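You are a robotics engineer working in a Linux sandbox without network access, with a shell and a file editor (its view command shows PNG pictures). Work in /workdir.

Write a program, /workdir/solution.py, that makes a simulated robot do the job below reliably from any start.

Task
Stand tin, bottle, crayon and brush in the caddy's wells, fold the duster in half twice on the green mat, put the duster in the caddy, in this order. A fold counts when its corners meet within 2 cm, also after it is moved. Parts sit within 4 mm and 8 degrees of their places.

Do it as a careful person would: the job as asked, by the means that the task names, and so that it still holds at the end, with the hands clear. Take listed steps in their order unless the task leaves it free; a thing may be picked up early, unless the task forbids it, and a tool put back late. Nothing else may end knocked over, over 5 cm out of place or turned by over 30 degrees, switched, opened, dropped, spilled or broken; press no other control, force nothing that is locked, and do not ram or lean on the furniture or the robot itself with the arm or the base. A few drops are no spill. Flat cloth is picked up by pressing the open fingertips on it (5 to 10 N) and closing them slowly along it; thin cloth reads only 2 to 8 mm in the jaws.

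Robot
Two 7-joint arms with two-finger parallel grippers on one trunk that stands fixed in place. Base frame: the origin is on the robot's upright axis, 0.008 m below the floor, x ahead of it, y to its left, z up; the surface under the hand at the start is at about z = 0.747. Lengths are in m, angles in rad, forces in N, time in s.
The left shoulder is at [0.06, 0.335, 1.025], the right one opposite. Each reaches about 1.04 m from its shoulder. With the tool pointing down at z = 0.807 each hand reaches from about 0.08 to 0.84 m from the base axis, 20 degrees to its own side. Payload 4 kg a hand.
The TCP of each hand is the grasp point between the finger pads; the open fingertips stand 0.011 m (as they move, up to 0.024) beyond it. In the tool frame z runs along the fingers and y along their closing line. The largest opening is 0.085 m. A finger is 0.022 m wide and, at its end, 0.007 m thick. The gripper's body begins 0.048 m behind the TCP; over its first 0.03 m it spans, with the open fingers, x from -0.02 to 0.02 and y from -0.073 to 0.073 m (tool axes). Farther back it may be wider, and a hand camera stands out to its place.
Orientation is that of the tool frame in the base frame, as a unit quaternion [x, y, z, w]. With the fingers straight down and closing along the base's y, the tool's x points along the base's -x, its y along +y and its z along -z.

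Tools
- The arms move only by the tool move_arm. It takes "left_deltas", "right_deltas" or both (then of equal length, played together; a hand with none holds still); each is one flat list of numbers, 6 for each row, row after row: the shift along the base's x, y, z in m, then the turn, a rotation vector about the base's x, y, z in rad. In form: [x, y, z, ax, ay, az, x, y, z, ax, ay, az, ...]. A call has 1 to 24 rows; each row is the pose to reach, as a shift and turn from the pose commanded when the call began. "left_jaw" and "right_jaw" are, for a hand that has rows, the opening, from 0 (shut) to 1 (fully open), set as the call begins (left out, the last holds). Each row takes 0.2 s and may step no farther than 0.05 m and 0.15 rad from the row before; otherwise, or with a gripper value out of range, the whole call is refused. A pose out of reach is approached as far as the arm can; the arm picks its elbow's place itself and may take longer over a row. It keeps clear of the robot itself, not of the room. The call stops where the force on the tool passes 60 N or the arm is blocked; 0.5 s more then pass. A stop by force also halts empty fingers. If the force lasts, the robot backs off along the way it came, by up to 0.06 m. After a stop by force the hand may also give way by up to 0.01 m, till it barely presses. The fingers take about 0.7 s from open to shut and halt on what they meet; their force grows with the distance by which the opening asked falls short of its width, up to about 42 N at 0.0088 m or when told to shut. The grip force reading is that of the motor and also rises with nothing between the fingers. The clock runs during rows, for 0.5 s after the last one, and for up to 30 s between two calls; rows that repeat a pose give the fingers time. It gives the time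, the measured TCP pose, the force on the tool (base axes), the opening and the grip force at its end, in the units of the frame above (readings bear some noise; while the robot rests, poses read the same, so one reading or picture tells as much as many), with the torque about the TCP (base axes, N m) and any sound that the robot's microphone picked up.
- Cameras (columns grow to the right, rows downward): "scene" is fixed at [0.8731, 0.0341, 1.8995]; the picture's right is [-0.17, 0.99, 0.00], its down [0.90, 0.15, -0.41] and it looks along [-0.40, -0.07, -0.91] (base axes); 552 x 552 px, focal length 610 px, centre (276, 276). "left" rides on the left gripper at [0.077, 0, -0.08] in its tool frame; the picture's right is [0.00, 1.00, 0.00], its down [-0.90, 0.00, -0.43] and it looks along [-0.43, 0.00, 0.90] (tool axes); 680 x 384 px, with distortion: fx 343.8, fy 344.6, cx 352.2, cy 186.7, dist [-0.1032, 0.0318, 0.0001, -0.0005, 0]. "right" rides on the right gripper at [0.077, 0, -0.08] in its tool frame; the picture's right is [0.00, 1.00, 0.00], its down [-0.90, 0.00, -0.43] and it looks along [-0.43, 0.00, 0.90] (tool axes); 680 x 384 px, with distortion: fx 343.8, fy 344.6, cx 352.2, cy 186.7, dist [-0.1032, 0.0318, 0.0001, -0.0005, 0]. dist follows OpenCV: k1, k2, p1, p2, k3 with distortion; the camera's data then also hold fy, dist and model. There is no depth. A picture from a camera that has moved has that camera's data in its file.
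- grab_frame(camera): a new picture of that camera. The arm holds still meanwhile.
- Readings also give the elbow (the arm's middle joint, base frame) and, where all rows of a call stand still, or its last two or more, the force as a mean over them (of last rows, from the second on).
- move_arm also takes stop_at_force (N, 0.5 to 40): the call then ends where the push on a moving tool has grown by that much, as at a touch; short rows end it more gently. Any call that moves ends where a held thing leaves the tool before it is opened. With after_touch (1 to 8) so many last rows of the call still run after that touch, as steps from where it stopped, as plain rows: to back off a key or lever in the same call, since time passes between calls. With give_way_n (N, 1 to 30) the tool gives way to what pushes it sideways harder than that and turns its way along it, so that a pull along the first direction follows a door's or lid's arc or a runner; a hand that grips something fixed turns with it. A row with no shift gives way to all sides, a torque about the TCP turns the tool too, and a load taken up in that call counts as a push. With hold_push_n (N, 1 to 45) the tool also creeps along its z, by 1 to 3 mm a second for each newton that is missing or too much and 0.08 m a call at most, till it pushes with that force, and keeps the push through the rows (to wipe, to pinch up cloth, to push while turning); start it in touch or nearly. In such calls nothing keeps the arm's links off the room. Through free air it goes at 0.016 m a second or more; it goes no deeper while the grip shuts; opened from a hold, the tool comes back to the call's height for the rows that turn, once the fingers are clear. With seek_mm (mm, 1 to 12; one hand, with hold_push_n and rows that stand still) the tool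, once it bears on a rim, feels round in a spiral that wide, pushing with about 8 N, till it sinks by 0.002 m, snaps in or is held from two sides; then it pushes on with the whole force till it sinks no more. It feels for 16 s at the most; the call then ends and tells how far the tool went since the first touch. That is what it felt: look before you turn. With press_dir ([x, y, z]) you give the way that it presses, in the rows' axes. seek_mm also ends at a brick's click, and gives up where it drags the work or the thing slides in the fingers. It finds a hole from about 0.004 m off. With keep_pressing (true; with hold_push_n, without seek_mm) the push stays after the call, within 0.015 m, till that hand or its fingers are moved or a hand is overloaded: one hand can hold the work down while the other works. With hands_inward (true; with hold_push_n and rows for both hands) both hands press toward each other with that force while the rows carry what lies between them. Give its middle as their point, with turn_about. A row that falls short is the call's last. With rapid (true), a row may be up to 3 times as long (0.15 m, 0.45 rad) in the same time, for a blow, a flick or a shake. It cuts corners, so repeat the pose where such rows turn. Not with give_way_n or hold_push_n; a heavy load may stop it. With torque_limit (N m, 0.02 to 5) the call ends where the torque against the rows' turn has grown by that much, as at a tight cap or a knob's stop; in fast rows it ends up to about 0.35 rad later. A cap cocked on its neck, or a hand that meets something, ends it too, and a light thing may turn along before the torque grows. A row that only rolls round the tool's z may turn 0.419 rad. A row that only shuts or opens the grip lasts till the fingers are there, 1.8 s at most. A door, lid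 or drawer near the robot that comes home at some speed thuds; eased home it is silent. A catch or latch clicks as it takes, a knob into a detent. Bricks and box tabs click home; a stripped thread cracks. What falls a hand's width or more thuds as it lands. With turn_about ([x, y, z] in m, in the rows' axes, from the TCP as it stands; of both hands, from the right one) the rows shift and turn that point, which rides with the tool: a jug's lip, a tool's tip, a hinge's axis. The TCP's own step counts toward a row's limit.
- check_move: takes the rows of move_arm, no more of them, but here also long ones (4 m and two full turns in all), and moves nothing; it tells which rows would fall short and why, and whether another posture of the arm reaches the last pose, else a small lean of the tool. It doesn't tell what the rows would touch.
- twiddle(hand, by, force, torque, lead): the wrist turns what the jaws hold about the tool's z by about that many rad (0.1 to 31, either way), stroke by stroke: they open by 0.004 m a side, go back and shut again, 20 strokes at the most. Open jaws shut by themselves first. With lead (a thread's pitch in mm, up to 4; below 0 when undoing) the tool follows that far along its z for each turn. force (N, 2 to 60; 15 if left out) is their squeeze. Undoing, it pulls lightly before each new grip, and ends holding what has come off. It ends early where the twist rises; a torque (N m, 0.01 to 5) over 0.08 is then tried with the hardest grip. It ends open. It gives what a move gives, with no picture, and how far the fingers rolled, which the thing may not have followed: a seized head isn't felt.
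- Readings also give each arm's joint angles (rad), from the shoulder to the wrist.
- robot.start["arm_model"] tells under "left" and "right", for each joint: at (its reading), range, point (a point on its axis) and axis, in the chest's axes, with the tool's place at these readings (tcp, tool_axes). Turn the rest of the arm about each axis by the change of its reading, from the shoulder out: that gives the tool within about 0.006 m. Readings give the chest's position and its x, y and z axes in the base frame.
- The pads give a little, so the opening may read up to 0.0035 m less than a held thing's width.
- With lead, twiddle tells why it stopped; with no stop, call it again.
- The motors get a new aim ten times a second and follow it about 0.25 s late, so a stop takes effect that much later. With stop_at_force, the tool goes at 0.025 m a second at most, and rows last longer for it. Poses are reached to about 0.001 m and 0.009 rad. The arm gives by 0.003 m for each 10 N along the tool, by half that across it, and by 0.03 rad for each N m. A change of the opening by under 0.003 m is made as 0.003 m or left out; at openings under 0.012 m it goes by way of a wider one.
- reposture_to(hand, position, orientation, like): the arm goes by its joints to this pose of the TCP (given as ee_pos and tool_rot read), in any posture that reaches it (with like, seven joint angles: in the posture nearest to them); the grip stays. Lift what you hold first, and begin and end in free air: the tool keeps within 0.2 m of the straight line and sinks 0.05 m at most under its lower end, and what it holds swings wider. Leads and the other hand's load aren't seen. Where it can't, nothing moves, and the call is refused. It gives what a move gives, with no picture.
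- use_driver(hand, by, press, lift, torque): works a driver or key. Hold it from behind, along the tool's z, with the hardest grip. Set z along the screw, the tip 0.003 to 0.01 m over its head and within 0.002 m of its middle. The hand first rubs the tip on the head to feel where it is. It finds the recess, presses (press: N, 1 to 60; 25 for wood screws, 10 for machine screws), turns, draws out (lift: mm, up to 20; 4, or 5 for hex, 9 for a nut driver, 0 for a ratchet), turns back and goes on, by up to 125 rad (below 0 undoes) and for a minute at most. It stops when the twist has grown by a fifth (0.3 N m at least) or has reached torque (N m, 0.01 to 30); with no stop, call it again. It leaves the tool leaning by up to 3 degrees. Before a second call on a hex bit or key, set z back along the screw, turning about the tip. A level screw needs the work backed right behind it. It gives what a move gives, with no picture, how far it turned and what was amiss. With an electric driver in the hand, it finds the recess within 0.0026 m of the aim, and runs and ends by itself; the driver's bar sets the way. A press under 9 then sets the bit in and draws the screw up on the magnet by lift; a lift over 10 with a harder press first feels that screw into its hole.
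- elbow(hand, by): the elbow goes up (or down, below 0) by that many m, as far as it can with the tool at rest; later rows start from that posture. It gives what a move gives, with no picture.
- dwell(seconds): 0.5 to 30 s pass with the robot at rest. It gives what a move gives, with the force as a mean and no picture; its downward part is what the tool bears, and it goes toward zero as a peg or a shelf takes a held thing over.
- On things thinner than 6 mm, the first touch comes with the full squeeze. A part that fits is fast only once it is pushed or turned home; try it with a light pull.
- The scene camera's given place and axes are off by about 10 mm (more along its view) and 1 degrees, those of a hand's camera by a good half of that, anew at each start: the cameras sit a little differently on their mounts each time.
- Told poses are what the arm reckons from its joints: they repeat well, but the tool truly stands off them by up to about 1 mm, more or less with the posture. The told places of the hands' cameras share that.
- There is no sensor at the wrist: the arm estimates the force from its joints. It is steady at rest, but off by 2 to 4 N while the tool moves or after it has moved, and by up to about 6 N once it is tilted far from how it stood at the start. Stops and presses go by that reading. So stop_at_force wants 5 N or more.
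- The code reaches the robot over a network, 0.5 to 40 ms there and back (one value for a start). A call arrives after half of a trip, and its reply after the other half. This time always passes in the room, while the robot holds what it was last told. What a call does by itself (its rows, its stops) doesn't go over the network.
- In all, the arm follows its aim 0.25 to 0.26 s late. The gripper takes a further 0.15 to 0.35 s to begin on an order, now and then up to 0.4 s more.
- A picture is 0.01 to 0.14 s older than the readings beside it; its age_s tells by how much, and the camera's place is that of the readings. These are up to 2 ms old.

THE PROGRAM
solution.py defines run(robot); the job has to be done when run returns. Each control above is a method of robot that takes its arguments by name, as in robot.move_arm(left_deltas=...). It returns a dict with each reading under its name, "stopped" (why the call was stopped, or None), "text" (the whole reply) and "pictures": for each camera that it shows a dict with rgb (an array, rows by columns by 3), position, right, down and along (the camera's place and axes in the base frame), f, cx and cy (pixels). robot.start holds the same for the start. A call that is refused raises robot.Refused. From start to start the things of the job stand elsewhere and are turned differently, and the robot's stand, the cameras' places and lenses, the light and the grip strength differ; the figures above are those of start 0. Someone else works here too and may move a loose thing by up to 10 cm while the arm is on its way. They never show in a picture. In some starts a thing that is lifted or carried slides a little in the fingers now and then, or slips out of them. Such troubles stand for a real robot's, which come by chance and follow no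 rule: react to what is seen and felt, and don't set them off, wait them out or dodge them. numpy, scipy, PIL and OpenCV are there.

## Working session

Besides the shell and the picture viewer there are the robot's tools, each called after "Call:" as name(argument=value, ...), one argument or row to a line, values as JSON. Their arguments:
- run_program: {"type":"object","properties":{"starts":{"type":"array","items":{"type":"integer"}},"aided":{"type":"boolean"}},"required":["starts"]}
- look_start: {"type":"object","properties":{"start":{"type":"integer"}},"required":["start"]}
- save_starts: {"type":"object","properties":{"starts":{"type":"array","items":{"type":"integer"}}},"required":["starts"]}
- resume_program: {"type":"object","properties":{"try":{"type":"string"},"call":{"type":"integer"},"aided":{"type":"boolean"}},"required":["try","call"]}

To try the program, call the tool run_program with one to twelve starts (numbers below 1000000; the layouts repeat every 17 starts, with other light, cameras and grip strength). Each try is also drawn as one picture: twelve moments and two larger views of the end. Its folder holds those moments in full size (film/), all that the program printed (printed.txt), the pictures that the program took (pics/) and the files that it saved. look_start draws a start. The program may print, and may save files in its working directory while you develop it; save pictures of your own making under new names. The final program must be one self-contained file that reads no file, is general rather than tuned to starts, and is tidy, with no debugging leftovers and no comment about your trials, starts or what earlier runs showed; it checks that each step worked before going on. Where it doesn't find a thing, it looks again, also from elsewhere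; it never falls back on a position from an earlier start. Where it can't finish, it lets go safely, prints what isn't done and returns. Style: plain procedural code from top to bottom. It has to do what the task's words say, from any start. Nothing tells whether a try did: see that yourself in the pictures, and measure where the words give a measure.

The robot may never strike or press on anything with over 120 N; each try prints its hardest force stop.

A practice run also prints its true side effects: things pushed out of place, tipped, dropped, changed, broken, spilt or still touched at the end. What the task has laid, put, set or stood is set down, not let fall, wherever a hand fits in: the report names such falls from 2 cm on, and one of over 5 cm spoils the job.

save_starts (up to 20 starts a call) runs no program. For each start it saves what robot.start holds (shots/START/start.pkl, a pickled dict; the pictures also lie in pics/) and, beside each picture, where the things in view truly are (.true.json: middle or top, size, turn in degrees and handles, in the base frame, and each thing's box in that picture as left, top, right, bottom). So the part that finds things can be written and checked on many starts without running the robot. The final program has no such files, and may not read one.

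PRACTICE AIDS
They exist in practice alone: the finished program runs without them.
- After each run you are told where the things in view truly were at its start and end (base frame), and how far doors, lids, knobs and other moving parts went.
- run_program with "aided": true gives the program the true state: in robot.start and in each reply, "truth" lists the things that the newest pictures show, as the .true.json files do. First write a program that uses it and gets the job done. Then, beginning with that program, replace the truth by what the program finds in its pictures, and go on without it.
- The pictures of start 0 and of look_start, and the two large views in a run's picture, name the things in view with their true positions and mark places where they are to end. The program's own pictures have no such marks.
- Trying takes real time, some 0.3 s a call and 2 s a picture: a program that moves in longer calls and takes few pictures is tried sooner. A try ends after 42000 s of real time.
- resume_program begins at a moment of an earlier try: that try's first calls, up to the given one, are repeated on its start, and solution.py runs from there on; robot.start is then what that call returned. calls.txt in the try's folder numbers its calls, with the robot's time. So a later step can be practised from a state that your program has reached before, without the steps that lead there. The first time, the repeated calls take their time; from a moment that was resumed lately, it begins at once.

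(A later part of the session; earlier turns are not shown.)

```bash
cd /workdir && ls -l --time-style=full-iso dev/old_h*; sed -n '/^def stow/,$p' dev/old_h_fold.txt | head -50; echo ......; grep -n "^def \|\"\"\"" dev/old_h_fold2.txt; for f in 6 7 9 10; do echo "=== y$f"; cat dev/y$f.py | cut -c1-200; done
```

```text
-rw-r--r-- 1 agent agent 7921 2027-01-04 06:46:39.775279682 +0000 dev/old_h_fold.txt
-rw-r--r-- 1 agent agent 8180 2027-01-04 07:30:57.323918589 +0000 dev/old_h_fold2.txt
def stow_duster(tip, out):
    """Take the folded duster by its four loose corners, and lay it across the caddy's tray. Tells whether it lies there as it was folded."""
    check_caddy([0, 0, CADDY_TOP])
    direction = max((heading(S["caddy"][2] + np.pi / 2 + side * np.pi / 4) for side in (-1, 1)), key=lambda each: -each[1] - 0.3 * each[0])
    spin, length = wrap(bearing(direction) - bearing(out)), SIDE / np.sqrt(2) - 0.035
    if S['v']['square']:
        if not gather_corner("right", tip, out, S['v']['deep'], spin, True):
            return False
        unpinch(["right"], 0.003, S['v']['square'], out)
        look('right'); print('SQUARED', own(out))
    if not (gather_corner("right", tip, out, S['v']['deep'], spin, True)
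            and lay_out(["right"], spin, placed(S["caddy"], TRAY) + 0.07 * direction, direction, length, floor=TRAY_FLOOR + 0.004,
                        over=0.09 * (np.cos(S["caddy"][2] - S["work"][2]) > 0.4))):
        return False
    look('right'); print('HELD', opening('right'), own(direction))  # DBG
    unpinch(["right"], TRAY_FLOOR + 0.004, S['v']['stow'], direction)
    sight = see_duster(placed(S["caddy"], TRAY))
    size, reach = bounds(sight, direction)[2], np.abs(local(S["caddy"], sight["line"]) - TRAY)[:, :2].max()
    print('STOWED', size.round(3), 'area %.3f' % (sight["area"] / SIDE ** 2), gaps(), round(reach, 3))  # DBG
    print('   own', own(direction))  # DBG
    return np.abs(size - SIDE / 2).max() < 0.025 and reach < TRAY_HALF + 0.008
......
5:def bounds(sight, along):
6:    """The middle of the smallest rectangle round the outline, that of its axes which is nearest to `along`, and its size along and across that."""
13:def fold_once(tips):
14:    """Lift the open duster by its middle line, so that its halves hang together, and lay them down as one.
16:    It is laid askew, so that both hands get at the other middle line too."""
34:def farthest(line, out):
35:    """The tip of an outline along `out`; where two layers end a little apart, the point between their tips."""
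39:def make_room(hand, away, height=0.004):
40:    """Lean a hand that holds the cloth out of the other's way."""
45:def take_hem(hand, edge, out, axes, roll=0.05, width=0.036):
46:    """Pin all layers with one fingertip, and push their edge up against it with the other, which starts on the bare mat."""
58:def corner_of(hand, near, first, second):
59:    """The outermost corner of the layers near this place along two directions, from the hand's camera; or None."""
67:def gather_corner(hand, tip, out, deepest, axes):
68:    """Take all layers of the corner that points along `out`, with the fingers starting on the bare mat beside it.
70:    Gives how far behind the tip they hold it, or None."""
85:def fold_again(sight, crease):
86:    """Take one end of the halved duster by its edge, and turn that half over onto the other.
88:    Gives the tip at which the four corners meet and the way it points, or None."""
120:def stow_duster(tip, out):
121:    """Take the folded duster by its four loose corners, and lay it across the caddy's tray. Tells whether it lies there as it was folded."""
=== y6


def run(robot):
    S.clear()
    S.update(robot=robot, now=robot.start, table=TABLE_GUESS, poses={}, grip={},
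             mount={camera: np.zeros(6) for camera in HANDS + ("scene",)})
    try:
        if robot.start['time'] > 1:
            resume(robot)
            centre = at_height(S["work"], 0)
        else:
            learn_bench()
            for name in THINGS:
                stand_thing(name)
            choose_workplace()
            centre = S["heap"].mean(0) if len(S["heap"]) else at_height(S["work"], 0)
        print('CLOTH', S["work"].round(3))
        rng = np.random.default_rng(int(1e5 * S["work"][0]))
        while S["now"]["time"] < 1500:
            pick = lambda *a: a[rng.integers(len(a))]
            S['v'] = dict(first=pick(*HANDS), bias=0.005, fold=pick('P44', 'P22', 'N', 'T'), stow=pick('P44', 'P22', 'N', 'T'), inset=pick(0.014, 0.022), deep=pick(0.016, 0.028), square=pick('', '', '
            tips = spread_duster(centre)
            print('VARIANT', S['v'])
            half = fold_once(tips)
            quarter = half and fold_again(*half)
            done = quarter and stow_duster(*quarter)
            print('CYCLE', bool(half), bool(quarter), bool(done))
            put_down()
            centre = placed(S["caddy"], TRAY) if done else at_height(S["work"], 0)
    except Exception as e:
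        import traceback; traceback.print_exc(file=LOG)
        print('FAILED', e); _print('FAILED', e)
    finally:
        save()
=== y7


def trial(k, tip, out, side, roll, force, width, still, inset):
    hand = 'left'
    edge = tip - inset * side
    spot = edge - (width / 2 - 0.004) * out
    axes = turn(roll * np.cross(UP, out)) @ tool_axes(bearing(-side))
    eye = tool_axes(bearing(-side), 1.25)
    place = at_height(spot, 0.01) - eye @ (np.array([0.077, 0, -0.08]) + 0.2 * unit([-0.2, 0, 0.98]))
    travel(hand, *tip_pose(spot, 0.11, axes), width)
    travel('right', place, eye, JAW)
    for height, speed in ((0.03, 0.15), (0.0035, 0.05)):
        go(hand, *tip_pose(spot, height, axes, width), width, speed=speed, wait=2)
    def rd(): return (round(S['now'][hand + '_ft_force'][2]), round(1000 * float(tool_pose(hand)[0][2] - tip_reach(opening(hand)) - S['table']), 1), round(float(np.array(S['now'][hand + '_wrist_torque
    place = tool_pose(hand)[0]; log = [rd()]
    steps = list(np.arange(width, 0.012, -0.005)) + [0.0]
    for step in steps:
        go(hand, np.r_[place[:2], tool_pose(hand)[0][2]] - still * (width - step) / 2 * out, axes, step, wait=5 if step in (width, 0.0) else 1, **dict(PRESS, hold_push_n=force))
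        log.append(rd())
        if step in (steps[2], steps[-2]): snap('right', at_height(spot, 0.01), 0.045)
    shift(hand, 0.04 * UP - 0.02 * out, speed=0.08, wait=1)
    snap('right', at_height(spot - 0.02 * out, 0.03), 0.06)
    c = local([*tip[:2], bearing(out)], tr('duster', 'own_corners')); c = c[np.linalg.norm(c, axis=1) < 0.15]
    print(roll, force, width, still, inset, '->', opening(hand), mm(c).tolist(), *log[:2], log[3], log[-1])
    shift(hand, -0.033 * UP + 0.03 * out, speed=0.08); release([hand], 0.04 * out)
def run(robot):
    resume(robot)
    try:
        centre = at_height(S["work"], 0)
        sight = see_duster(centre)
        middle, crease, size = bounds(sight, heading(bearing(centre + [0.2, 0, 0]) + 0.8))
        way = np.cross(crease, UP)
        for k, a in enumerate(TRIALS):
            out = way * (1 if k < 3 else -1)
            look('scene'); c = tr('duster', 'own_corners'); c = c[(c - middle) @ out > 0]; print('   ', gaps())
            trial(k, at_height((c @ out).max() * out + (c @ crease).min() * crease, 0), out, -crease, *a)
    except Exception as e:
        import traceback; traceback.print_exc(file=LOG)
    finally:
        save()
def sketch(*a): pass
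TRIALS = [(0.05, 12, 0.036, 1, 0.019), (0.03, 12, 0.036, 1, 0.019), (0.03, 12, 0.05, 1, 0.019), (0.04, 12, 0.036, 0, 0.03), (0.04, 20, 0.044, 1, 0.03), (0.015, 12, 0.05, 1, 0.019)]
=== y9


def run(robot):
    resume(robot)
    try:
        width, slow, force = [(0.044, 0, 7), (0.044, 1, 7), (0.034, 0, 7), (0.034, 1, 7), (0.034, 0, 10), (0.028, 0, 7)][turn_number()]
        tips = spread_duster(at_height(S["work"], 0))
        centre = placed(S["work"], [-0.02, np.clip(0.12 - S["work"][1], 0, 0.09), 0])
        middles = (tips + np.roll(tips, 1, 0)) / 2
        k = np.argmax(local(S["work"], middles)[:, 1])
        line = middles[k] - middles[k - 2]
        along, crease = unit(line + np.cross(UP, middles[k - 1] - middles[k - 3])), -heading(bearing(centre + [0.2, 0, 0]))
        spin = wrap(bearing(crease) - np.pi / 2 - bearing(along))
        ridges = {hand: (tips.mean(0) - SENSE[hand] * (line @ along / 2 - 0.035) * along, bearing(along)) for hand in HANDS}
        def oc(tag, pics=()):
            for h in pics: snap(h, fingertips(h), 0.04)
            if not pics: look('scene')
            a, b = fingertips('left'), fingertips('right')
            print(tag, mm(local([*((a + b) / 2)[:2], bearing(a - b) - np.pi / 2], tr('duster', 'own_corners'))).tolist(), [opening(h) for h in HANDS])
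        print(width, slow, force, mm(local([*tips.mean(0)[:2], bearing(along) - np.pi / 2], tr('duster', 'own_corners'))).tolist())
        S['slow'], S['force'] = slow, force
        take_cloth(ridges, spin, width); oc('pinched', HANDS)
        hang_up(HANDS, spin, centre - 0.157 * crease, 0.162); oc('hung')
        lay_out(HANDS, 0.0, centre + 0.06 * crease, crease, SIDE / 2 - 0.02, roll=0.45); oc('laid')
        release(HANDS, 0.045 * crease); oc('released', HANDS)
    except Exception as e:
        import traceback; traceback.print_exc(file=LOG)
    finally:
        save()
=== y10


def hump(tip, out, oc, depth=0.036, step_up=0.0025):
    hand, along, width = "right", np.cross(UP, out), depth + 0.01
    def pose(step, height):
        return tip_pose(tip + (step / 2 - depth) * out, height, turn(step_up / (step + 0.007) * np.cross(UP, out)) @ tool_axes(bearing(along)), step)
    park("left")
    travel(hand, *pose(width, 0.1), width)
    go(hand, *pose(width, 0.025)); go(hand, *pose(width, 0.004), speed=0.05)
    move(wait=5, **PRESS, **standing([hand]))
    steps = list(np.arange(width - 0.006, 0.008, -0.006)) + [0.0]
    for step in steps:
        place, axes = pose(max(step, 0.006), 0)
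        go(hand, np.r_[place[:2], tool_pose(hand)[0][2]], axes, step, wait=1 if step else 5, **PRESS)
        if step == steps[-3]: oc('half', 0.04)
    oc('shut', 0.04)


def run(robot):
    resume(robot)
    try:
        centre = at_height(S["work"], 0)
        kind, depth = [('D', 0.024), ('D', 0.03), ('D', 0.038)][turn_number()]
        sight = see_duster(centre)
        middle, crease, size = bounds(sight, -heading(bearing(centre + [0.2, 0, 0])))
        way = np.cross(UP, crease)
        frame = [*farthest(sight["line"], unit(way - crease))[:2], bearing(way)]
        def oc(tag, half=0.06, hand='right'):
            snap(hand, fingertips(hand), half)
            print('  ', tag, mm(local(frame, tr('duster', 'own_corners'))).tolist(), opening('right'))
        out = unit(crease - way); tip = farthest(sight["line"], out)
        hump(*dict(D=(tip, out), H=(tip - 0.006 * crease, way), N=(tip - 0.006 * way, crease))[kind], oc, depth)
        if not holds_cloth('right'): return
        hold, length = at_height(fingertips("right"), 0), SIDE / 2 ** .5 - 0.028
        tray = placed(S["caddy"], TRAY)
        direction = max((heading(S["caddy"][2] + k * np.pi / 2 + np.pi / 4) for k in range(4)), key=lambda e: e @ (crease + way))
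        spin = wrap(bearing(direction) - bearing(out))
        carry_cloth(["right"], [(hold - back * out, height, 0.0, roll * np.cross(UP, out)) for back, height, roll in (
            (0.03, 0.07, 0.3), (0.6 * length, length, 0.1), (0.65 * length, length + 0.05, 0.0))], speed=0.08, wait=2)
        travel('left', at_height(fingertips('right'), 0.2) + [0, 0.3, 0], tool_axes(-np.pi / 2, 1.4)); snap('left', fingertips('right') - 0.1 * UP, 0.13); park('left')
        lay_out(["right"], spin, tray + 0.095 * direction, direction, length, roll=0.4, floor=TRAY_FLOOR + 0.002, over=0.02)
        release(["right"], 0.02 * direction)
        sight = see_duster(tray)
        print('STOWED', gaps(), own(direction))
    except Exception as e:
        import traceback; traceback.print_exc(file=LOG)
    finally:
        save()
```

```bash
cd /workdir && ls runs/118_start159; head -5 runs/118_start159/calls.txt | cut -c1-200; head -3 runs/118_start159/moves.txt; cat dev/y18.py; cat dev/rp.py; ls dev/rp; sed -n '395,441p' runs/113_start159/calls.txt | cut -c1-90
```

```text
calls.txt
d002.png
d003.png
d005.png
d006.png
d007.png
d008.png
d009.png
d010.png
d012.png
d014.png
film
film.png
log.txt
moves.txt
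pics
pics.pkl
printed.txt
solution.py
1 5.3 s move_arm
2 6.7 s move_arm
3 6.7 s grab_frame
4 6.7 s grab_frame
5 9.3 s move_arm
0 766.9 right [0.5322, -0.0046, 0.7739] [0.1, 0.9, -0.4, 2.1, 0.2, -0.4, -1.2] [-0.1, 1.1, 0.6] 0.0027
0 768.4 right [0.532, -0.0045, 0.7745] [0.1, 0.9, -0.4, 2.1, 0.2, -0.4, -1.2] [-0.9, 0.0, -1.8] 0.0159
0 770.4 right [0.5196, -0.0234, 0.8244] [0.1, 0.7, -0.5, 2.0, 0.3, 0.0, -1.3] [0.1, 0.2, -1.6] 0.0156


def run(robot):
    resume(robot)
    try:
        out = heading(wrist_yaw("right") - np.pi / 2); along = np.cross(UP, out)
        spot = at_height(fingertips("right"), 0) + 0.03 * out
        go("right", *scoop_pose(spot, along, out, 0.006, 0.0), speed=0.06)
        release(["right"], 0.025 * out)
        crease = unit(out - along)
        sight = see_duster(spot - 0.09 * out)
        _, crease, size = bounds(sight, crease)
        print('FOLD2', size.round(3), gaps())
        ok = take_folded(sight, crease)
        real = carry_cloth
        def eye(target):
            d = unit((target - [0.3, 0.5, 0]) * [1, 1, 0])
            axes = tool_axes(bearing(d), 1.45)
            place = target - 0.3 * d + 0.13 * UP - axes @ [0.077, 0, -0.08]
            place[2] = max(place[2], S['table'] + 0.13)
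            go('left', place, axes, JAW, speed=0.24)
        def watch(hands, steps, **o):
            for g in ([steps] if len(steps) <= 5 else [steps[:4], steps[4:5], steps[5:6], steps[6:]]):
                ok = real(hands, g, **o)
                r = fingertips('right'); mid = r - 0.08 * UP; mid[2] = max(mid[2], S['table'] + 0.04)
                if len(steps) <= 5: eye(mid); snap('right', r, 0.07)
                snap('left', mid, 0.13)
                print('stage', mm(r[2] - S['table']), mm(local([*r[:2], wrist_yaw("right") - np.pi / 2], tr('duster', 'own_corners'))).tolist())
            return ok
        globals()['carry_cloth'] = watch
        if ok: print(lay_in_tray(crease))
    except Exception:
        import traceback; traceback.print_exc(file=LOG)
    save()
import sys,pickle
for a in sys.argv[1:]:
    R,n=a.split(':'); n=int(n)
    P=pickle.load(open('/workdir/runs/%s/pics.pkl'%R,'rb'))[n-1]
    l=[l for l in open('/workdir/runs/%s/calls.txt'%R) if 'grab_frame' in l]
    N=len(pickle.load(open('/workdir/runs/%s/pics.pkl'%R,'rb')))
    pickle.dump(dict(S=P['S'],t=P['t'],p=P['hands']['left'][0]),open('/workdir/dev/rp/%s_%d.pkl'%(R,n),'wb'))
    print(R,n,P['t'],l[n-1+len(l)-N].strip()[:50])
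031_start12_45.pkl
031_start13_57.pkl
031_start14_60.pkl
031_start14_65.pkl
031_start2_49.pkl
031_start4_49.pkl
034_start2_5.pkl
035_start4_5.pkl
054_start2_4.pkl
070_start2_17.pkl
105_start119_36.pkl
105_start131_36.pkl
110_start137_103.pkl
110_start139_53.pkl
110_start140_83.pkl
110_start145_62.pkl
113_start157_74.pkl
113_start159_100.pkl
395 702.6 s grab_frame
396 705.9 s move_arm
397 706.0 s grab_frame
398 706.0 s grab_frame
399 709.3 s move_arm
400 714.9 s reposture_to
401 715.8 s move_arm
402 719.1 s move_arm
403 720.5 s move_arm
404 721.6 s move_arm
405 723.3 s move_arm
406 724.7 s move_arm
407 725.6 s move_arm
408 727.1 s move_arm
409 728.5 s move_arm
410 730.2 s move_arm
411 730.2 s grab_frame
412 732.6 s move_arm
413 732.6 s grab_frame
414 732.7 s grab_frame
415 736.8 s move_arm
416 738.8 s move_arm
417 738.8 s grab_frame
418 741.9 s move_arm
419 742.0 s grab_frame
420 742.0 s grab_frame
421 743.5 s move_arm
422 744.2 s move_arm
423 745.8 s move_arm
424 746.5 s move_arm
425 748.0 s move_arm
426 748.8 s move_arm
427 750.3 s move_arm
428 751.0 s move_arm
429 752.5 s move_arm
430 753.2 s move_arm
431 755.2 s move_arm
432 755.9 s move_arm
433 757.8 s move_arm
434 759.3 s move_arm
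435 760.5 s move_arm
436 763.5 s move_arm
437 765.3 s move_arm
438 765.3 s grab_frame
439 765.3 s grab_frame
440 770.1 s move_arm
441 775.0 s move_arm
```

```bash
cd /workdir && cat dev/c_things.py
```

```text
# ---------------------------------------------------------------- finding the four things

def facing(thing, eye, points):
    """Which of these points on the thing it doesn't itself hide from the eye (all in its own axes)."""
    heights, radii, _ = zip(*thing["profile"])
    path = points[:, None] + unit(eye - points)[:, None] * np.arange(0.0015, 0.06, 0.002)[:, None]
    out = np.linalg.norm(np.maximum(np.abs(path[..., :2]) - thing["core"], 0), axis=-1)
    inside = (out < np.interp(path[..., 2], heights, radii) - 0.0002) & (path[..., 2] > 0.0002) & (path[..., 2] < heights[-1] - 0.0002)
    return ~inside.any(1) & (points[:, 2] >= thing.get("sunk", 0.0))


def shape(thing):
    """The thing's rings, one for each profile row, and points spread over its coloured bands."""
    if "rings" not in thing:
        rows = thing["profile"]
        thing["rings"] = [outline(*thing["core"], radius, height, 0.003) for height, radius, _ in rows]
        thing["paint"] = {}
        for (z0, r0, colour), (z1, r1, _) in zip(rows, rows[1:]):
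            for part in (0.3, 0.7):
                thing["paint"].setdefault(colour, []).extend(outline(*thing["core"], r0 + part * (r1 - r0), z0 + part * (z1 - z0), 0.006)[0])
        for part in (0.35, 0.75):
            for end in (0, -1):
                thing["paint"].setdefault(rows[end][2], []).extend(thing["rings"][end][0][::2] * [part, part, 1])
        thing["paint"] = {colour: np.array(points) for colour, points in thing["paint"].items()}
    return thing["rings"], thing["paint"]


def body(thing, pose):
    """Points all over the thing in this pose (foot, axes)."""
    return pose[0] + np.vstack([ring[::3] for ring, _ in shape(thing)[0]]) @ pose[1].T


def middle_of(thing, pose):
    return pose[0] + pose[1][:, 2] * thing["profile"][-1][0] / 2


def thing_edges(thing, eye, up):
    """Points and tangents of the edges that show from the eye, all in the thing's own axes; low bare metal mirrors the mat."""
    rows, rings = thing["profile"], shape(thing)[0]
    points, tangents = [], []
    for i, (ring, along) in enumerate(rings):
        outside = np.cross(along, UP)
        sides = [-UP if j < 0 else UP if j == len(rows) - 1 else
                 outside * (rows[j + 1][0] - rows[j][0]) - UP * (rows[j + 1][1] - rows[j][1]) for j in (i - 1, i)]
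        below, above = [((eye - ring) * side).sum(1) > 0 for side in sides]
        shows = (below | above) if i in (0, len(rows) - 1) or rows[i][2] != rows[i - 1][2] else (below != above)
        points += list(ring[shows])
        tangents += list(along[shows])
    for (z0, r0, _), (z1, r1, _) in zip(rows, rows[1:]):
        cosine = (r0 + (r1 - r0) / (z1 - z0) * (eye[2] - z0)) / np.hypot(*eye[:2])
        if abs(cosine) < 0.9 and not any(thing["core"]):
            for angle in bearing(eye) + np.arccos(cosine) * np.array([-1, 1]):
                low, high = r0 * heading(angle) + z0 * UP, r1 * heading(angle) + z1 * UP
                for part in np.arange(0.0015, z1 - z0, 0.003) / (z1 - z0):
                    points.append(low + part * (high - low))
                    tangents.append(unit(high - low))
    points, tangents = np.array(points), np.array(tangents)
    keep = facing(thing, eye, points)
    if rows[-1][2] == "metal":
        keep &= (points[:, 2] >= rows[1][0]) & (points[:, 2] <= rows[2][0]) | (points @ up > up[2] * rows[-1][0] / 2 + 0.008)
    return points[keep], tangents[keep]


def contrast_image(view):
    if "lab" not in view:
        view["lab"] = cv2.cvtColor(view["rgb"].astype(np.float32) / 255, cv2.COLOR_RGB2Lab)
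    return view["lab"]


def likeness(view, thing, feet, axes):
    """How much the picture looks like the thing with its foot at each of these nearby places, and how much of it is in view."""
    middle = feet.mean(0)
    eye = (camera_pose(view)[0] - middle) @ axes
    centre = axes[:, 2] * thing["profile"][-1][0] / 2
    shifts = (project(view, feet + centre) - project(view, middle + centre))[:, None]
    points, tangents = thing_edges(thing, eye, axes[2])
    pixels, normals = picture_normals(view, middle + points[::2] @ axes.T, tangents[::2] @ axes.T)
    across = normals * max(2.0, 0.002 * view["f"] / np.linalg.norm(eye))
    seen = sample(unhidden(view), pixels + shifts)
    steps = np.linalg.norm(sample(contrast_image(view), pixels + shifts + across) - sample(contrast_image(view), pixels + shifts - across), axis=-1)
    score = ((np.minimum(steps / 22, 1) * seen).sum(1) / np.maximum(seen.sum(1), 5)) ** 2
    rim = project(view, middle + points @ axes.T)
    for colour, points in shape(thing)[1].items():
        pixels = project(view, middle + points @ axes.T)
        mirrors_mat = (colour == "metal") & (points @ axes[2] < (points @ axes[2]).max() - 0.0015)
        pixels = pixels[facing(thing, eye, points) & ~mirrors_mat & (np.linalg.norm(pixels[:, None] - rim, axis=-1).min(1) > 1.6)]
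        if len(pixels) > 2:
            pixels = pixels + shifts
            hits = sample(colours(view)[colour] * unhidden(view), pixels).sum(1)
            score = score * (0.1 + 0.9 * (hits + 1) / (sample(unhidden(view), pixels).sum(1) + 2)) ** 0.6
    return score, seen.mean(1)


def fit_thing(view, thing, pose, loose, frame=np.eye(3), reaches=(7, 4, 2.5, 2.5)):
    """Fit a pose (foot, axes) to the thing's edges; `loose` is how far it may shift along and turn about the frame's axes.

    Gives the pose and the share of the edges in view that were found."""
    centre = middle_of(thing, pose)

    def moved(values):
        spin = turn(frame @ (values * loose)[3:])
        return centre + frame @ (values * loose)[:3] + spin @ (pose[0] - centre), spin @ pose[1]

    def misfit(values):
        foot, axes = moved(values)
        return np.r_[((project(view, foot + points[good] @ axes.T) - found[good]) * normals[good]).sum(1), np.tile(values, 4) * 0.3]

    values = np.zeros(6)
    for reach in reaches:
        foot, axes = moved(values)
        points, tangents = thing_edges(thing, (camera_pose(view)[0] - foot) @ axes, axes[2])
        pixels, normals = picture_normals(view, foot + points @ axes.T, tangents @ axes.T)
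        found, size = find_edges(contrast_image(view), pixels, normals, reach)
        seen = sample(unhidden(view), pixels) > 0.99
        good = seen & (size > 4)
        if good.sum() < 10:
            return pose, 0.0
        values = least_squares(misfit, values, loss="cauchy", f_scale=reach / 4, max_nfev=15).x
    return moved(values), (np.abs(misfit(values)[:good.sum()]) < 1.5).sum() / max(seen.sum(), len(points) / 3)


def attitudes(thing, fallen):
    """The ways in which the thing can stand, or else rest after a fall, with the height of its foot's middle."""
    upright = [turn([0, 0, yaw]) for yaw in (np.arange(10) * np.pi / 10 if any(thing["core"]) else [0])]
    lying = [turn([0, 0, yaw]) @ turn([np.pi / 2, 0, 0]) for yaw in np.arange(20) * np.pi / 10]
    choices = lying + [axes @ turn([np.pi, 0, 0]) for axes in upright if thing["profile"][-1][0] < 0.04] if fallen else upright
    return [(axes, -body(thing, (np.zeros(3), axes))[:, 2].min()) for axes in choices]


def ground(points):
    """The height over the mat of what a thing would rest on at these places."""
    inner = local(S["caddy"], points)
    on_caddy = (np.abs(inner[..., :2]) < CADDY_HALF).all(-1)
    return np.where((np.abs((inner - TRAY)[..., :2]) < TRAY_HALF).all(-1), TRAY_FLOOR, on_caddy * CADDY_TOP)


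def search_thing(views, thing, centres, fallen=False):
    """The likeliest poses of the thing within 4 cm of these places, best first, as (score, pose)."""
    found = []
    for centre in centres:
        showing = [view for view in views if sample(unhidden(view), project(view, level_grid(centre, 0.041, 0.04, 0.02))).max() > 0]
        for axes, height in attitudes(thing, fallen) if showing else []:
            middles = level_grid(centre, 0.041, 0.0035, height).reshape(-1, 3)
            feet = middles + ground(middles)[:, None] * UP - middle_of(thing, (0, axes)) * [1, 1, 0]
            scores, seen = np.array([likeness(view, thing, feet, axes) for view in showing]).transpose(1, 0, 2)
            score = (scores * seen ** 3).sum(0) / np.maximum((seen ** 3).sum(0), 0.7)
            score *= (np.abs(local(S["mat"], feet)[:, :2]) < MAT_HALF + 0.005).all(1)
            found.append((score.max(), (feet[score.argmax()], axes)))
    return sorted(found, key=lambda each: -each[0])


def mat_places():
    """Places that cover the part of the mat which the arms reach."""
    return placed(S["mat"], [[x, y, 0] for x in np.arange(-0.30, 0.2, 0.08) for y in np.arange(-0.4, 0.41, 0.08)])


def rate_thing(view, thing, pose):
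    """The pose fitted where the thing rests, and how well it then agrees with the picture (0 to 1)."""
    fits = []
    for tilt, weight in ((0.0, 1.0), (0.04, 0.75)):
        fitted, share = fit_thing(view, thing, pose, np.array([0.01, 0.01, 0, tilt, tilt, 0.3]))
        fits.append((weight * share ** 3 * likeness(view, thing, fitted[0][None], fitted[1])[0][0] ** 0.5, fitted))
        if not 0.06 < fits[0][0] < 0.5:
            break
    return max(fits, key=lambda fit: fit[0] * (fit[1][1][:, 2] @ pose[1][:, 2] > np.cos(0.15)))


def propped(thing, pose, slope):
    """A lying pose with the thing's top raised by this angle, as where it rests on a rim."""
    middle, spin = middle_of(thing, pose), turn(slope * np.cross(pose[1][:, 2], UP))
    return middle + spin @ (pose[0] - middle), spin @ pose[1]


def spot_thing(view, thing, near):
    """The pose of the thing where it stands, lies or leans near this place in a close picture, or None."""
    fits = [(0.2, None)]
    for fallen in (False, True):
        if max(fit[0] for fit in fits) < 0.6:
            poses = [pose for _, pose in search_thing([view], thing, [near], fallen)[:4]]
            fits += [rate_thing(view, thing, pose) for pose in poses]
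    if max(fit[0] for fit in fits) <= 0.2:
        fits += [rate_thing(view, thing, propped(thing, pose, slope)) for pose in poses[:2] for slope in (-0.38, -0.25, -0.13, 0.13, 0.25, 0.38)]
    print('   spot', np.round([f[0] for f in fits[1:]], 2), (max(fits, key=lambda fit: fit[0])[1] or [np.zeros(1)])[0].round(3))  # DBG
    return max(fits, key=lambda fit: fit[0])[1]


def likely_places(views, thing, fallen):
    """Where on the mat the thing seems to be in these pictures, likeliest first."""
    rated = [max((rate_thing(view, thing, pose) for view in views), key=lambda fit: fit[0]) + (score,)
             for score, pose in search_thing(views, thing, mat_places(), fallen)[:10] if score > 0.05]
    poses = []
    for _, pose, _ in sorted(rated, key=lambda each: -each[0] * each[2] ** 0.5):
        if all(np.linalg.norm(middle_of(thing, pose) - middle_of(thing, other)) > 0.03 for other in poses):
            poses.append(pose)
    return poses[:3]
```

```bash
cd /workdir && cat dev/d_stand.py
```

```text
# ---------------------------------------------------------------- getting to know the bench

def look_from(hand, target, distance, aside=0.0, lean=0.0):
    """A picture of the target, with the camera turned `aside` from the arm's own direction."""
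    travel(hand, *viewpoint(hand, target, distance, bearing(target - SHOULDER[hand]) + aside, lean), JAW)
    return look(hand)


def survey(hand, round_=0):
    """Pictures from high up that together show the mat; each round looks from other places."""
    park(other_hand(hand))
    places = placed(S["mat"], [[-0.14 + 0.07 * (round_ % 2), y, 0] for y in (0.15, -0.12)])
    return [look_from(hand, place, 0.46, S["mat"][2] - bearing(place - SHOULDER[hand]) + 0.4 * round_, 0.3) for place in places]


def locate_caddy(views):
    """Find the caddy in these pictures or in new ones, and then in one from right above it."""
    for round_ in range(3):
        rough = rough_caddy(views)
        for _ in range(2):
            if rough is not None:
                view = look_from("right", at_height(rough, CADDY_TOP), 0.38, 0.5 * round_, 0.3)
                frame = find_caddy(view)
                if frame is not None:
                    S["caddy"] = frame
                    return view
                rough = rough_caddy([view])
        views = survey("right", round_)
    raise RuntimeError("the caddy was not found")


def feel_table():
    """The mat's height from a light touch on the tray's floor, or None."""
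    park("left")
    spot = placed(S["caddy"], TRAY + (TRAY_FLOOR + tip_reach(0) + 0.012) * UP)
    spot -= 0.05 * heading(bearing(spot - SHOULDER["right"]))
    travel("right", spot, reaching("right", spot + 0.1 * UP, tool_axes(0.0)), 0.0)
    touched = not shift("right", -0.024 * UP, speed=0.012, stop_at_force=6)
    height = tool_pose("right")[0][2] - tip_reach(0) + 0.0005 - TRAY_FLOOR
    return height if touched and abs(height - S["table"]) < 0.008 else None


def learn_bench():
    """Find mat, caddy and things, and work out how the cameras sit on the hands."""
    move(jaws={hand: JAW for hand in HANDS}, wait=2,
         **{hand: [(np.array([0.56, -0.23 * SENSE[hand], 1.16]), tool_axes(0, 0.45))] for hand in HANDS})
    overview = [look(hand) for hand in HANDS]
    S["mat"] = find_mat(overview)
    if S["mat"] is None:
        S["mat"] = find_mat(overview + [look("scene")])
    if S["mat"] is None:
        raise RuntimeError("the green mat was not found")
    for round_ in range(3):
        park("left")
        views = [locate_caddy(overview)]
        views += [look_from("right", placed(S["caddy"], [0, y, CADDY_TOP]), 0.25, aside + 0.2 * round_)
                  for y, aside in ((0.09, -1.6), (-0.03, -0.2), (0.09, 1.1), (0.05, 2.3))]
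        park("right")
        views += [look_from("left", at_height(S["caddy"], CADDY_TOP), 0.33, aside + 0.2 * round_) for aside in (1.3, 0, -1.6)]
        frame = calibrate(views, S["caddy"])
        if frame is not None:
            break
        S["mount"] = {camera: np.zeros(6) for camera in S["mount"]}
        S["table"] = TABLE_GUESS
    else:
        raise RuntimeError("the cameras could not be checked against the caddy")
    S["caddy"] = frame
    print('cal0', S["caddy"].round(4), round(S["table"], 4))  # DBG
    frame = calibrate(views, frame, feel_table())
    S["caddy"] = S["caddy"] if frame is None else frame
    S["mat"] = find_mat(overview)
    print('cal', S["caddy"].round(4), round(S["table"], 4), S["mat"].round(3), tr('caddy'))  # DBG
    views = overview + survey("right")
    for name, thing in THINGS.items():
        S["poses"][name] = next(iter(likely_places(views[1:], thing, False)), None)
    note_duster(views)


def note_duster(views):
    """Remember where the duster lies, so that the fingers keep off it."""
    grid = level_grid(S["mat"], 0.55, 0.004, 0.008)
    on_mat = (np.abs(local(S["mat"], grid)[..., :2]) < MAT_HALF).all(-1)
    patch = largest_patch(ndimage.binary_opening((colour_map(views, "yellow", grid)[0] > 0.7) & on_mat, np.ones((2, 2))))
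    heights = np.minimum(ndimage.distance_transform_edt(patch) * 0.006, 0.05)
    S["heap"] = (grid + heights[..., None] * UP)[::2, ::2][patch[::2, ::2]]


# ---------------------------------------------------------------- standing the things in their wells

def well_place(name, height):
    return placed(S["caddy"], [THINGS[name]["well"], WELL_ROW, height])


def obstacles(name):
    """Points on the other things, the caddy and the duster."""
    points = [body(THINGS[other], pose) for other, pose in S["poses"].items() if other != name and pose is not None]
    caddy = [outline(*CADDY_HALF, 0, z, 0.008)[0] for z in (0.01, CADDY_TOP - 0.002)]
    caddy += [[[x, y, CADDY_TOP - 0.002] for x in np.linspace(-0.11, 0.11, 23) for y in (0.078, 0.1, 0.125)]]
    return np.vstack(points + [placed(S["caddy"], np.vstack(caddy)), S["heap"]])


def clearance(place, axes, width, points):
    """How far the gripper and its camera stay from these points."""
    tip, inner = tip_reach(width), width / 2
    own = (points - place) @ axes
    own[:, 1] = np.abs(own[:, 1])
    boxes = np.array([[[-0.011, inner - 0.008, tip - 0.016], [0.011, inner + 0.010, tip]],
                      [[-0.012, inner - 0.008, tip - 0.036], [0.012, inner + 0.018, tip - 0.016]],
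                      [[-0.02, 0.0, -0.08], [0.02, max(inner + 0.034, 0.062), tip - 0.05]],
                      [[-0.02, inner, tip - 0.05], [0.02, inner + 0.034, tip - 0.036]],
                      [[-0.047, 0.0, -0.3], [0.047, 0.064, -0.07]],
                      [[0.04, 0.0, -0.18], [0.11, 0.04, -0.068]]])[:, :, None]
    return np.linalg.norm(np.maximum(np.maximum(boxes[:, 0] - own, own - boxes[:, 1]), 0), axis=-1).min()


def grips(thing, pose, lean):
    """The tool poses with this lean that hold the thing by two opposite sides, as (place, axes, width)."""
    top, radius = thing["profile"][-1][0], max(row[1] for row in thing["profile"])
    upright = abs(pose[1][2, 2]) > 0.7
    if any(thing["core"]):
        yaws = bearing(pose[1][:, 0]) + np.pi / 2 * np.array([0, 1, 2, 3] if upright else [1, 3])
    else:
        yaws = np.arange(24) * np.pi / 12 if upright else bearing(pose[1][:, 2]) + np.array([0, np.pi])
    for yaw in yaws:
        axes = tool_axes(yaw, lean)
        width = 2 * (radius + np.abs(axes[:, 1] @ pose[1])[:2] @ thing["core"])
        dip = 0.011 * abs(np.sin(lean))
        if top > 0.04:
            spot, beyond = pose[0] + 0.039 * pose[1][:, 2], 0.010
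        else:
            spot, beyond = pose[0] + (0.0205 + dip * upright) * pose[1][:, 2], 0.0045
        lowest = body(thing, pose)[:, 2].min() + 0.0015
        spot[2] += max(0, lowest - (spot[2] - beyond * np.cos(lean) - dip))
        yield spot + (beyond - tip_reach(width)) * axes[:, 2], axes, width


def merit(hand, place, axes, width, points):
    """How good a tool pose is for taking or leaving a thing; below 0 it can't be used."""
    if not (in_reach(hand, place, axes) and in_reach(hand, place + 0.09 * UP, axes)):
        return -1.0
    room = min(clearance(place - back * axes[:, 2], axes, width, points) for back in (0, 0.02, 0.05))
    twist = abs(arm_angles(hand, place, axes)[3])
    return 1 + min(room, 0.012) / 0.004 - 0.03 * twist ** 2 - 0.6 * (twist > 2.4)


def plan_carry(hand, name, pose, goal, tips=(0.0,), yaws=np.arange(24) * np.pi / 12):
    """The best way to take the thing and leave its lowest middle at the goal, tipped by one of `tips`.

    Gives (merit, tool pose that takes it, width, tool pose that leaves it), or None."""
    thing, points, best = THINGS[name], obstacles(name), None
    for tip in tips:
        for lean in ((0, 0.15, 0.3, 0.45, 0.6) if tip == 0 else (-0.4, -0.55)):
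            for place, axes, width in grips(thing, pose, lean):
                taking = merit(hand, place, axes, width + 0.02, points) - abs(lean)
                tipped = turn(tip * axes[:, 1])
                if taking < 0 or best and taking + 4 < best[0] or tip and (tipped @ pose[1])[2, 2] < pose[1][2, 2] + 0.9:
                    continue
                for yaw in yaws:
                    spin = turn([0, 0, yaw - bearing((tipped @ pose[1])[:, 0])]) @ tipped
                    hanging = (body(thing, pose) - place) @ spin.T
                    end = goal - np.r_[(spin @ (middle_of(thing, pose) - place))[:2], hanging[:, 2].min()]
                    leaving = merit(hand, end, spin @ axes, width + 0.012, points[points[:, 2] > goal[2] + 0.014])
                    if leaving > 0 and (best is None or taking + leaving > best[0]):
                        best = (taking + leaving, (place, axes), width, (end, spin @ axes))
    return best


def free_places(name, near):
    """Places on the mat in both hands' reach with room round them, the nearest first."""
    places = level_grid([0.48, 0.0], 0.2, 0.04, 0).reshape(-1, 3)
    places = places[(np.abs(local(S["mat"], places)[:, :2]) < MAT_HALF - 0.06).all(1) & (ground(places) == 0)]
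    room = np.linalg.norm((places[:, None] - obstacles(name))[..., :2], axis=-1).min(1)
    return places[np.argsort(0.1 * np.linalg.norm(places - near, axis=1) - np.minimum(room, 0.10))]


def plan_step(name, pose):
    """The next carry that brings the thing nearer to standing in its well, as (hand, plan, whether it ends in the well)."""
    thing = THINGS[name]
    if pose[1][2, 2] > 0.7:
        yaws = S["caddy"][2] + np.pi / 2 + (np.array([0, np.pi]) if any(thing["core"]) else np.arange(24) * np.pi / 12)
        for hand in HANDS[::-1]:
            plan = plan_carry(hand, name, pose, well_place(name, WELL_FLOOR), yaws=yaws)
            if plan:
                return hand, plan, True
    goals = free_places(name, pose[0])[:2]
    for tip in (np.pi / 2, 0.0):
        yaws = np.arange(24) * np.pi / 12 if tip else np.arange(-2, 3) * 0.25 - np.pi / 2
        plans = [(hand, plan_carry(hand, name, pose, goal, (tip,), yaws), False) for hand in HANDS for goal in goals]
        if any(each[1] for each in plans):
            return max((each for each in plans if each[1]), key=lambda each: each[1][0])
    raise RuntimeError(f"the {name} is out of reach")


def look_at_thing(name, near, aside=-1.1):
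    """A close picture of this place; the tin is seen more from the side, as its two ends look alike."""
    hand = "right" if np.linalg.norm((near - SHOULDER["right"])[:2]) < 0.85 else "left"
    park(other_hand(hand))
    past = 0.06 * (name == "tin") * heading(bearing(near - SHOULDER[hand]) + aside)
    return look_from(hand, at_height(near + past, 0.03), 0.22, aside)


def locate_thing(name):
    """The thing's pose from a close look; where it is not as last seen, search the whole mat for it."""
    thing, last = THINGS[name], S["poses"][name]
    if last is not None:
        view = look_at_thing(name, middle_of(thing, last))
        pose = spot_thing(view, thing, middle_of(thing, last))
        if pose:
            return pose
    for round_ in range(3):
        views = survey(HANDS[round_ != 1], round_)
        note_duster(views)
        for fallen in (False, True):
            for guess in likely_places(views, thing, fallen):
                near = middle_of(thing, guess)
                view = look_at_thing(name, near, (-1.1, 1.1, 0.0)[round_])
                pose = spot_thing(view, thing, near)
                if pose:
                    return pose
    raise RuntimeError(f"the {name} was not found")


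def take_thing(hand, name, grip, width):
    """Close the fingers on the thing, unless it is no longer where it was seen."""
    thing, (place, axes) = THINGS[name], grip
    clear = body(thing, S["poses"][name])[:, 2].max() + 0.04 - place[2]
    if not travel(hand, place - clear / -axes[2, 2] * axes[:, 2], axes, width + 0.02):
        return False
    for final in (False, True):
        rating, pose = rate_thing(look(hand), thing, S["poses"][name])
        off = pose[0] - S["poses"][name][0]
        print('   take', round(rating, 2), (off * 1000).round(1), (1000 * (middle_of(thing, pose) - tr(name, 'centre'))).round(1))  # DBG
        if rating < 0.15 or np.linalg.norm(off) > 0.005:
            return False
        S["poses"][name], place = pose, place + off
        if not final and not go(hand, place, axes, speed=0.025, stop_at_force=10, wait=1):
            return False
    set_jaw(hand, width - 0.007)
    return abs(opening(hand) - width) < 0.004


def in_hand(hand, held):
    """The pose of a thing that lies at `held` in the tool's frame."""
    place, axes = tool_pose(hand)
    return place + axes @ held[0], axes @ held[1]


def in_tool(hand, pose):
    place, axes = tool_pose(hand)
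    return (pose[0] - place) @ axes, axes.T @ pose[1]


def seen_in_hand(view, hand, thing, held):
    """Where the thing shows in the fingers, which let it slide down and turn a little between them; None if it doesn't."""
    (foot, axes), across = in_hand(hand, held), tool_pose(hand)[1][:, 1]
    level = unit(np.cross(UP, across))
    frame = np.column_stack([level, across, np.cross(level, across)])
    pivot, fits = tool_pose(hand)[0], []
    for swing in (0.0, -0.15, 0.15, -0.3, 0.3, -0.45, 0.45, -0.6, 0.6):
        for slide in (0.0, -0.004, 0.004, 0.008, 0.012, 0.016, 0.02, 0.024):
            guess = pivot + turn(swing * across) @ (foot + slide * frame[:, 2] - pivot), turn(swing * across) @ axes
            pose, share = fit_thing(view, thing, guess, np.array([0.0005 + abs(swing) / 200, 0.0003, 0.002, 0.004, 0.02 + abs(swing) / 10, 0.015]),
                                    frame, (6, 3, 2.5))
            fits.append((share - 2 * abs(slide) - 0.2 * abs(swing) - 0.5 * np.linalg.norm(pose[1][:, 2] - guess[1][:, 2]), pose))
            if share > 0.92:
                break
        if not swing and max(fit[0] for fit in fits) > 0.7:
            break
    share, pose = max(fits, key=lambda fit: fit[0])
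    print('   in hand', round(share, 2), len(fits), (1000 * (in_tool(hand, pose)[0] - held[0])).round(1), np.degrees(Rotation.from_matrix(in_tool(hand, pose)[1] @ held[1].T).as_rotvec()).round(1))  # DBG
    return in_tool(hand, pose) if share > 0.5 else None


def lower_thing(hand, held, height):
    """Lower the held thing till it bears, and give the height of its foot then."""
    shift(hand, (S["table"] + height - 0.004 - in_hand(hand, held)[0][2]) * UP, speed=0.012, stop_at_force=6)
    return in_hand(hand, held)[0][2] - S["table"]


def insert_thing(hand, name, held, width, first_sight):
    """Line the held thing up with its well and lower it in. Tells whether it went down to the well's floor."""
    thing = THINGS[name]
    for attempt in range(4):
        view = look(hand)
        frame, share = fit_caddy(view, S["caddy"], 8)
        print('   caddy', round(share, 2), (1000 * (frame - S["caddy"])).round(1))  # DBG
        sight = seen_in_hand(view, hand, thing, held)
        if share < 0.4 or abs(opening(hand) - width) > 0.004:
            return False
        S["caddy"] = frame
        if sight and (first_sight is None or np.linalg.norm(body(thing, sight) - body(thing, first_sight), axis=1).max() > 0.0012):
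            held = first_sight = sight
        foot, axes = in_hand(hand, held)
        print('   held err', (1000 * (middle_of(thing, (foot, axes)) - tr(name, 'centre'))).round(1), 'tilt', np.degrees(np.arccos(min(1, axes[2, 2]))).round(1), tr(name, 'tilt'))  # DBG
        spin = turn(np.cross(axes[:, 2], UP))
        if any(thing["core"]):
            spin = turn([0, 0, wrap(frame[2] + np.pi / 2 - bearing((spin @ axes)[:, 0]), np.pi)]) @ spin
        axes = spin @ tool_pose(hand)[1]
        settle(hand, well_place(name, CADDY_TOP + 0.003) - axes @ held[0], axes)
        height = lower_thing(hand, held, WELL_FLOOR)
        print('   lowered', round(height, 4))  # DBG
        if height > CADDY_TOP + 0.002:
            foot, axes = in_hand(hand, held)
            held, height = in_tool(hand, (at_height(foot, CADDY_TOP), axes)), CADDY_TOP
        elif height > WELL_FLOOR + 0.005 and attempt > 0:
            shift(hand, 0.0, wait=5, hold_push_n=6, seek_mm=3 + attempt, press_dir=[0, 0, -1])
            height = in_hand(hand, held)[0][2] - S["table"]
            say('   seek %.4f' % height, hand)  # DBG
        if height < WELL_FLOOR + 0.005:
            return True
        shift(hand, (CADDY_TOP + 0.006 - height) * UP, speed=0.05, wait=1)
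    return False


def passing_height(thing, held, width, mark, points):
    """The least height of the TCP at which the hand and the held thing pass over these points at a waymark."""
    place, axes = pose_at(mark)
    camera = [[0.11, y, -0.068] for y in (-0.04, 0.04)]
    hull = np.vstack([body(thing, held), camera] + finger_parts(width)) @ axes.T
    gaps = np.linalg.norm((points - place)[:, :2], axis=1)[:, None] - np.linalg.norm(hull[:, :2], axis=1)
    return 0.021 + (points[:, 2:] - hull[:, 2])[gaps < 0.018].max(initial=S["table"] - hull[:, 2].min())


def carry_thing(hand, name, held, end, above):
    """Carry the held thing to `above` over the tool pose `end`, by a low way that bends round what is tall."""
    points = obstacles(name)
    first, last = waymarks(hand, [end])
    parts = np.linspace(0, 1, 3 + int(max(np.linalg.norm((last - first)[:3]) / 0.016, np.linalg.norm((last - first)[3:]) / 0.1)))
    side = np.r_[heading(bearing(last - first) + np.pi / 2), np.zeros(4)]
    ways = [first + np.outer(parts, last - first) + np.outer(np.sin(np.pi * parts), bow * side) for bow in (0, -0.05, 0.05, -0.1, 0.1)]
    costs = []
    for way in ways:
        needed = np.array([passing_height(THINGS[name], held, opening(hand), mark, points) for mark in way])
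        needed[[0, -1]] = np.maximum(needed[[0, -1]], [first[2] + 0.01, last[2] + above])
        way[:, 2] = (needed - 0.6 * np.linalg.norm(way[:, None, :2] - way[:, :2], axis=-1)).max(1)
        length = np.linalg.norm(np.diff(way[:, :3], axis=0), axis=1).sum()
        usable = (np.abs(local(S["mat"], way[:, :3])[:, :2]) < MAT_HALF - 0.04).all() and all(in_reach(hand, *pose_at(mark)) for mark in way)
        costs.append(length * (way[:, 2].mean() - min(first[2], last[2])) + (not usable) * (1 + (way is not ways[0])))
    way = ways[np.argmin(costs)]
    return move(speed=0.12, wait=1, **{hand: [pose_at(mark) for mark in way]})


def let_go(hand, width):
    """Open the fingers a little and draw them back."""
    set_jaw(hand, width + 0.012, wait=3)
    shift(hand, -0.055 * tool_pose(hand)[1][:, 2] + 0.01 * UP, speed=0.1)


def check_caddy(target, aside=-0.6):
    """A close picture of this place on the caddy (in its own frame), which is looked for anew if it has moved."""
    park("left")
    for _ in range(3):
        view = look_from("right", placed(S["caddy"], target), 0.26, aside)
        frame, share = fit_caddy(view, S["caddy"], 14)
        if share > 0.55:
            S["caddy"] = frame
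            return view
        locate_caddy([view])
    raise RuntimeError("the caddy was lost from sight")


def is_seated(view, name):
    """Whether the picture shows the thing standing on the floor of its well."""
    thing = dict(THINGS[name], sunk=CADDY_TOP - WELL_FLOOR)
    home = (well_place(name, WELL_FLOOR), turn([0, 0, S["caddy"][2] + np.pi / 2]))
    pose, share = fit_thing(view, thing, home, np.array([0.001, 0.001, 0.0003, 0.01, 0.01, 0.02]), reaches=(4, 2.5, 2.5))
    score = likeness(view, thing, pose[0][None], pose[1])[0][0]
    top = pose[0] + (shape(thing)[0][-1][0] * [0.6, 0.6, 1]) @ pose[1].T
    coloured = sample(colours(view)[thing["profile"][-1][2]], project(view, top)).mean()
    print('   seated?', name, round(share, 2), round(score, 2), round(coloured, 2), (1000 * (pose[0] - home[0])).round(1), tr(name))  # DBG
    seated = share > 0.6 and score > 0.07 and coloured > 0.4 and np.linalg.norm(pose[0] - home[0]) < 0.0045 and pose[1][2, 2] > np.cos(0.14)
    if seated:
        S["poses"][name] = pose
    return seated


def stands_in_well(name):
    return any(is_seated(check_caddy([THINGS[name]["well"] / 2, WELL_ROW - 0.02, CADDY_TOP], aside), name) for aside in (-0.6, 0.8))


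def stand_thing(name):
    """Stand one thing in its well; one that has fallen is first stood up on the mat."""
    thing = THINGS[name]
    for _ in range(10):
        pose = S["poses"][name] = locate_thing(name)
        hand, (_, grip, width, end), to_well = plan_step(name, pose)
        print(name, S["now"]["time"], hand, to_well, 'merit', round(_, 2), 'lean', np.linalg.norm(split_turn(grip[1])[1]).round(2), 'yaws', round(split_turn(grip[1])[0], 2), round(split_turn(end[1])[0], 2))  # DBG
        park(other_hand(hand))
        if not take_thing(hand, name, grip, width):
            let_go(hand, width + 0.008)
            continue
        grip, held = tool_pose(hand), in_tool(hand, S["poses"][name])
        squared = turn(np.cross(held[1][:, 2], unit(held[1][:, 2] * [1, 0, 1]))) @ held[1]
        held = (middle_of(thing, held) * [1, 0, 1] - middle_of(thing, (0, squared)), squared)
        sight = seen_in_hand(look(hand), hand, thing, held)
        arrived = carry_thing(hand, name, held, end, CADDY_TOP - WELL_FLOOR + 0.021)
        done = arrived and to_well and insert_thing(hand, name, held, width, sight)
        if not done and opening(hand) > width - 0.005:
            if to_well or not arrived:
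                spare = free_places(name, grip[0])[0] - np.r_[middle_of(thing, pose)[:2], body(thing, pose)[:, 2].min()]
                end = (grip[0] + spare, grip[1])
                carry_thing(hand, name, held, end, 0.015)
            go(hand, end[0] + 0.02 * UP, end[1], speed=0.08)
            shift(hand, -0.026 * UP, speed=0.012, stop_at_force=6)
        S["poses"][name] = in_hand(hand, held)
        let_go(hand, width)
        if to_well and stands_in_well(name):
            return
    raise RuntimeError(f"the {name} would not go into its well")
```

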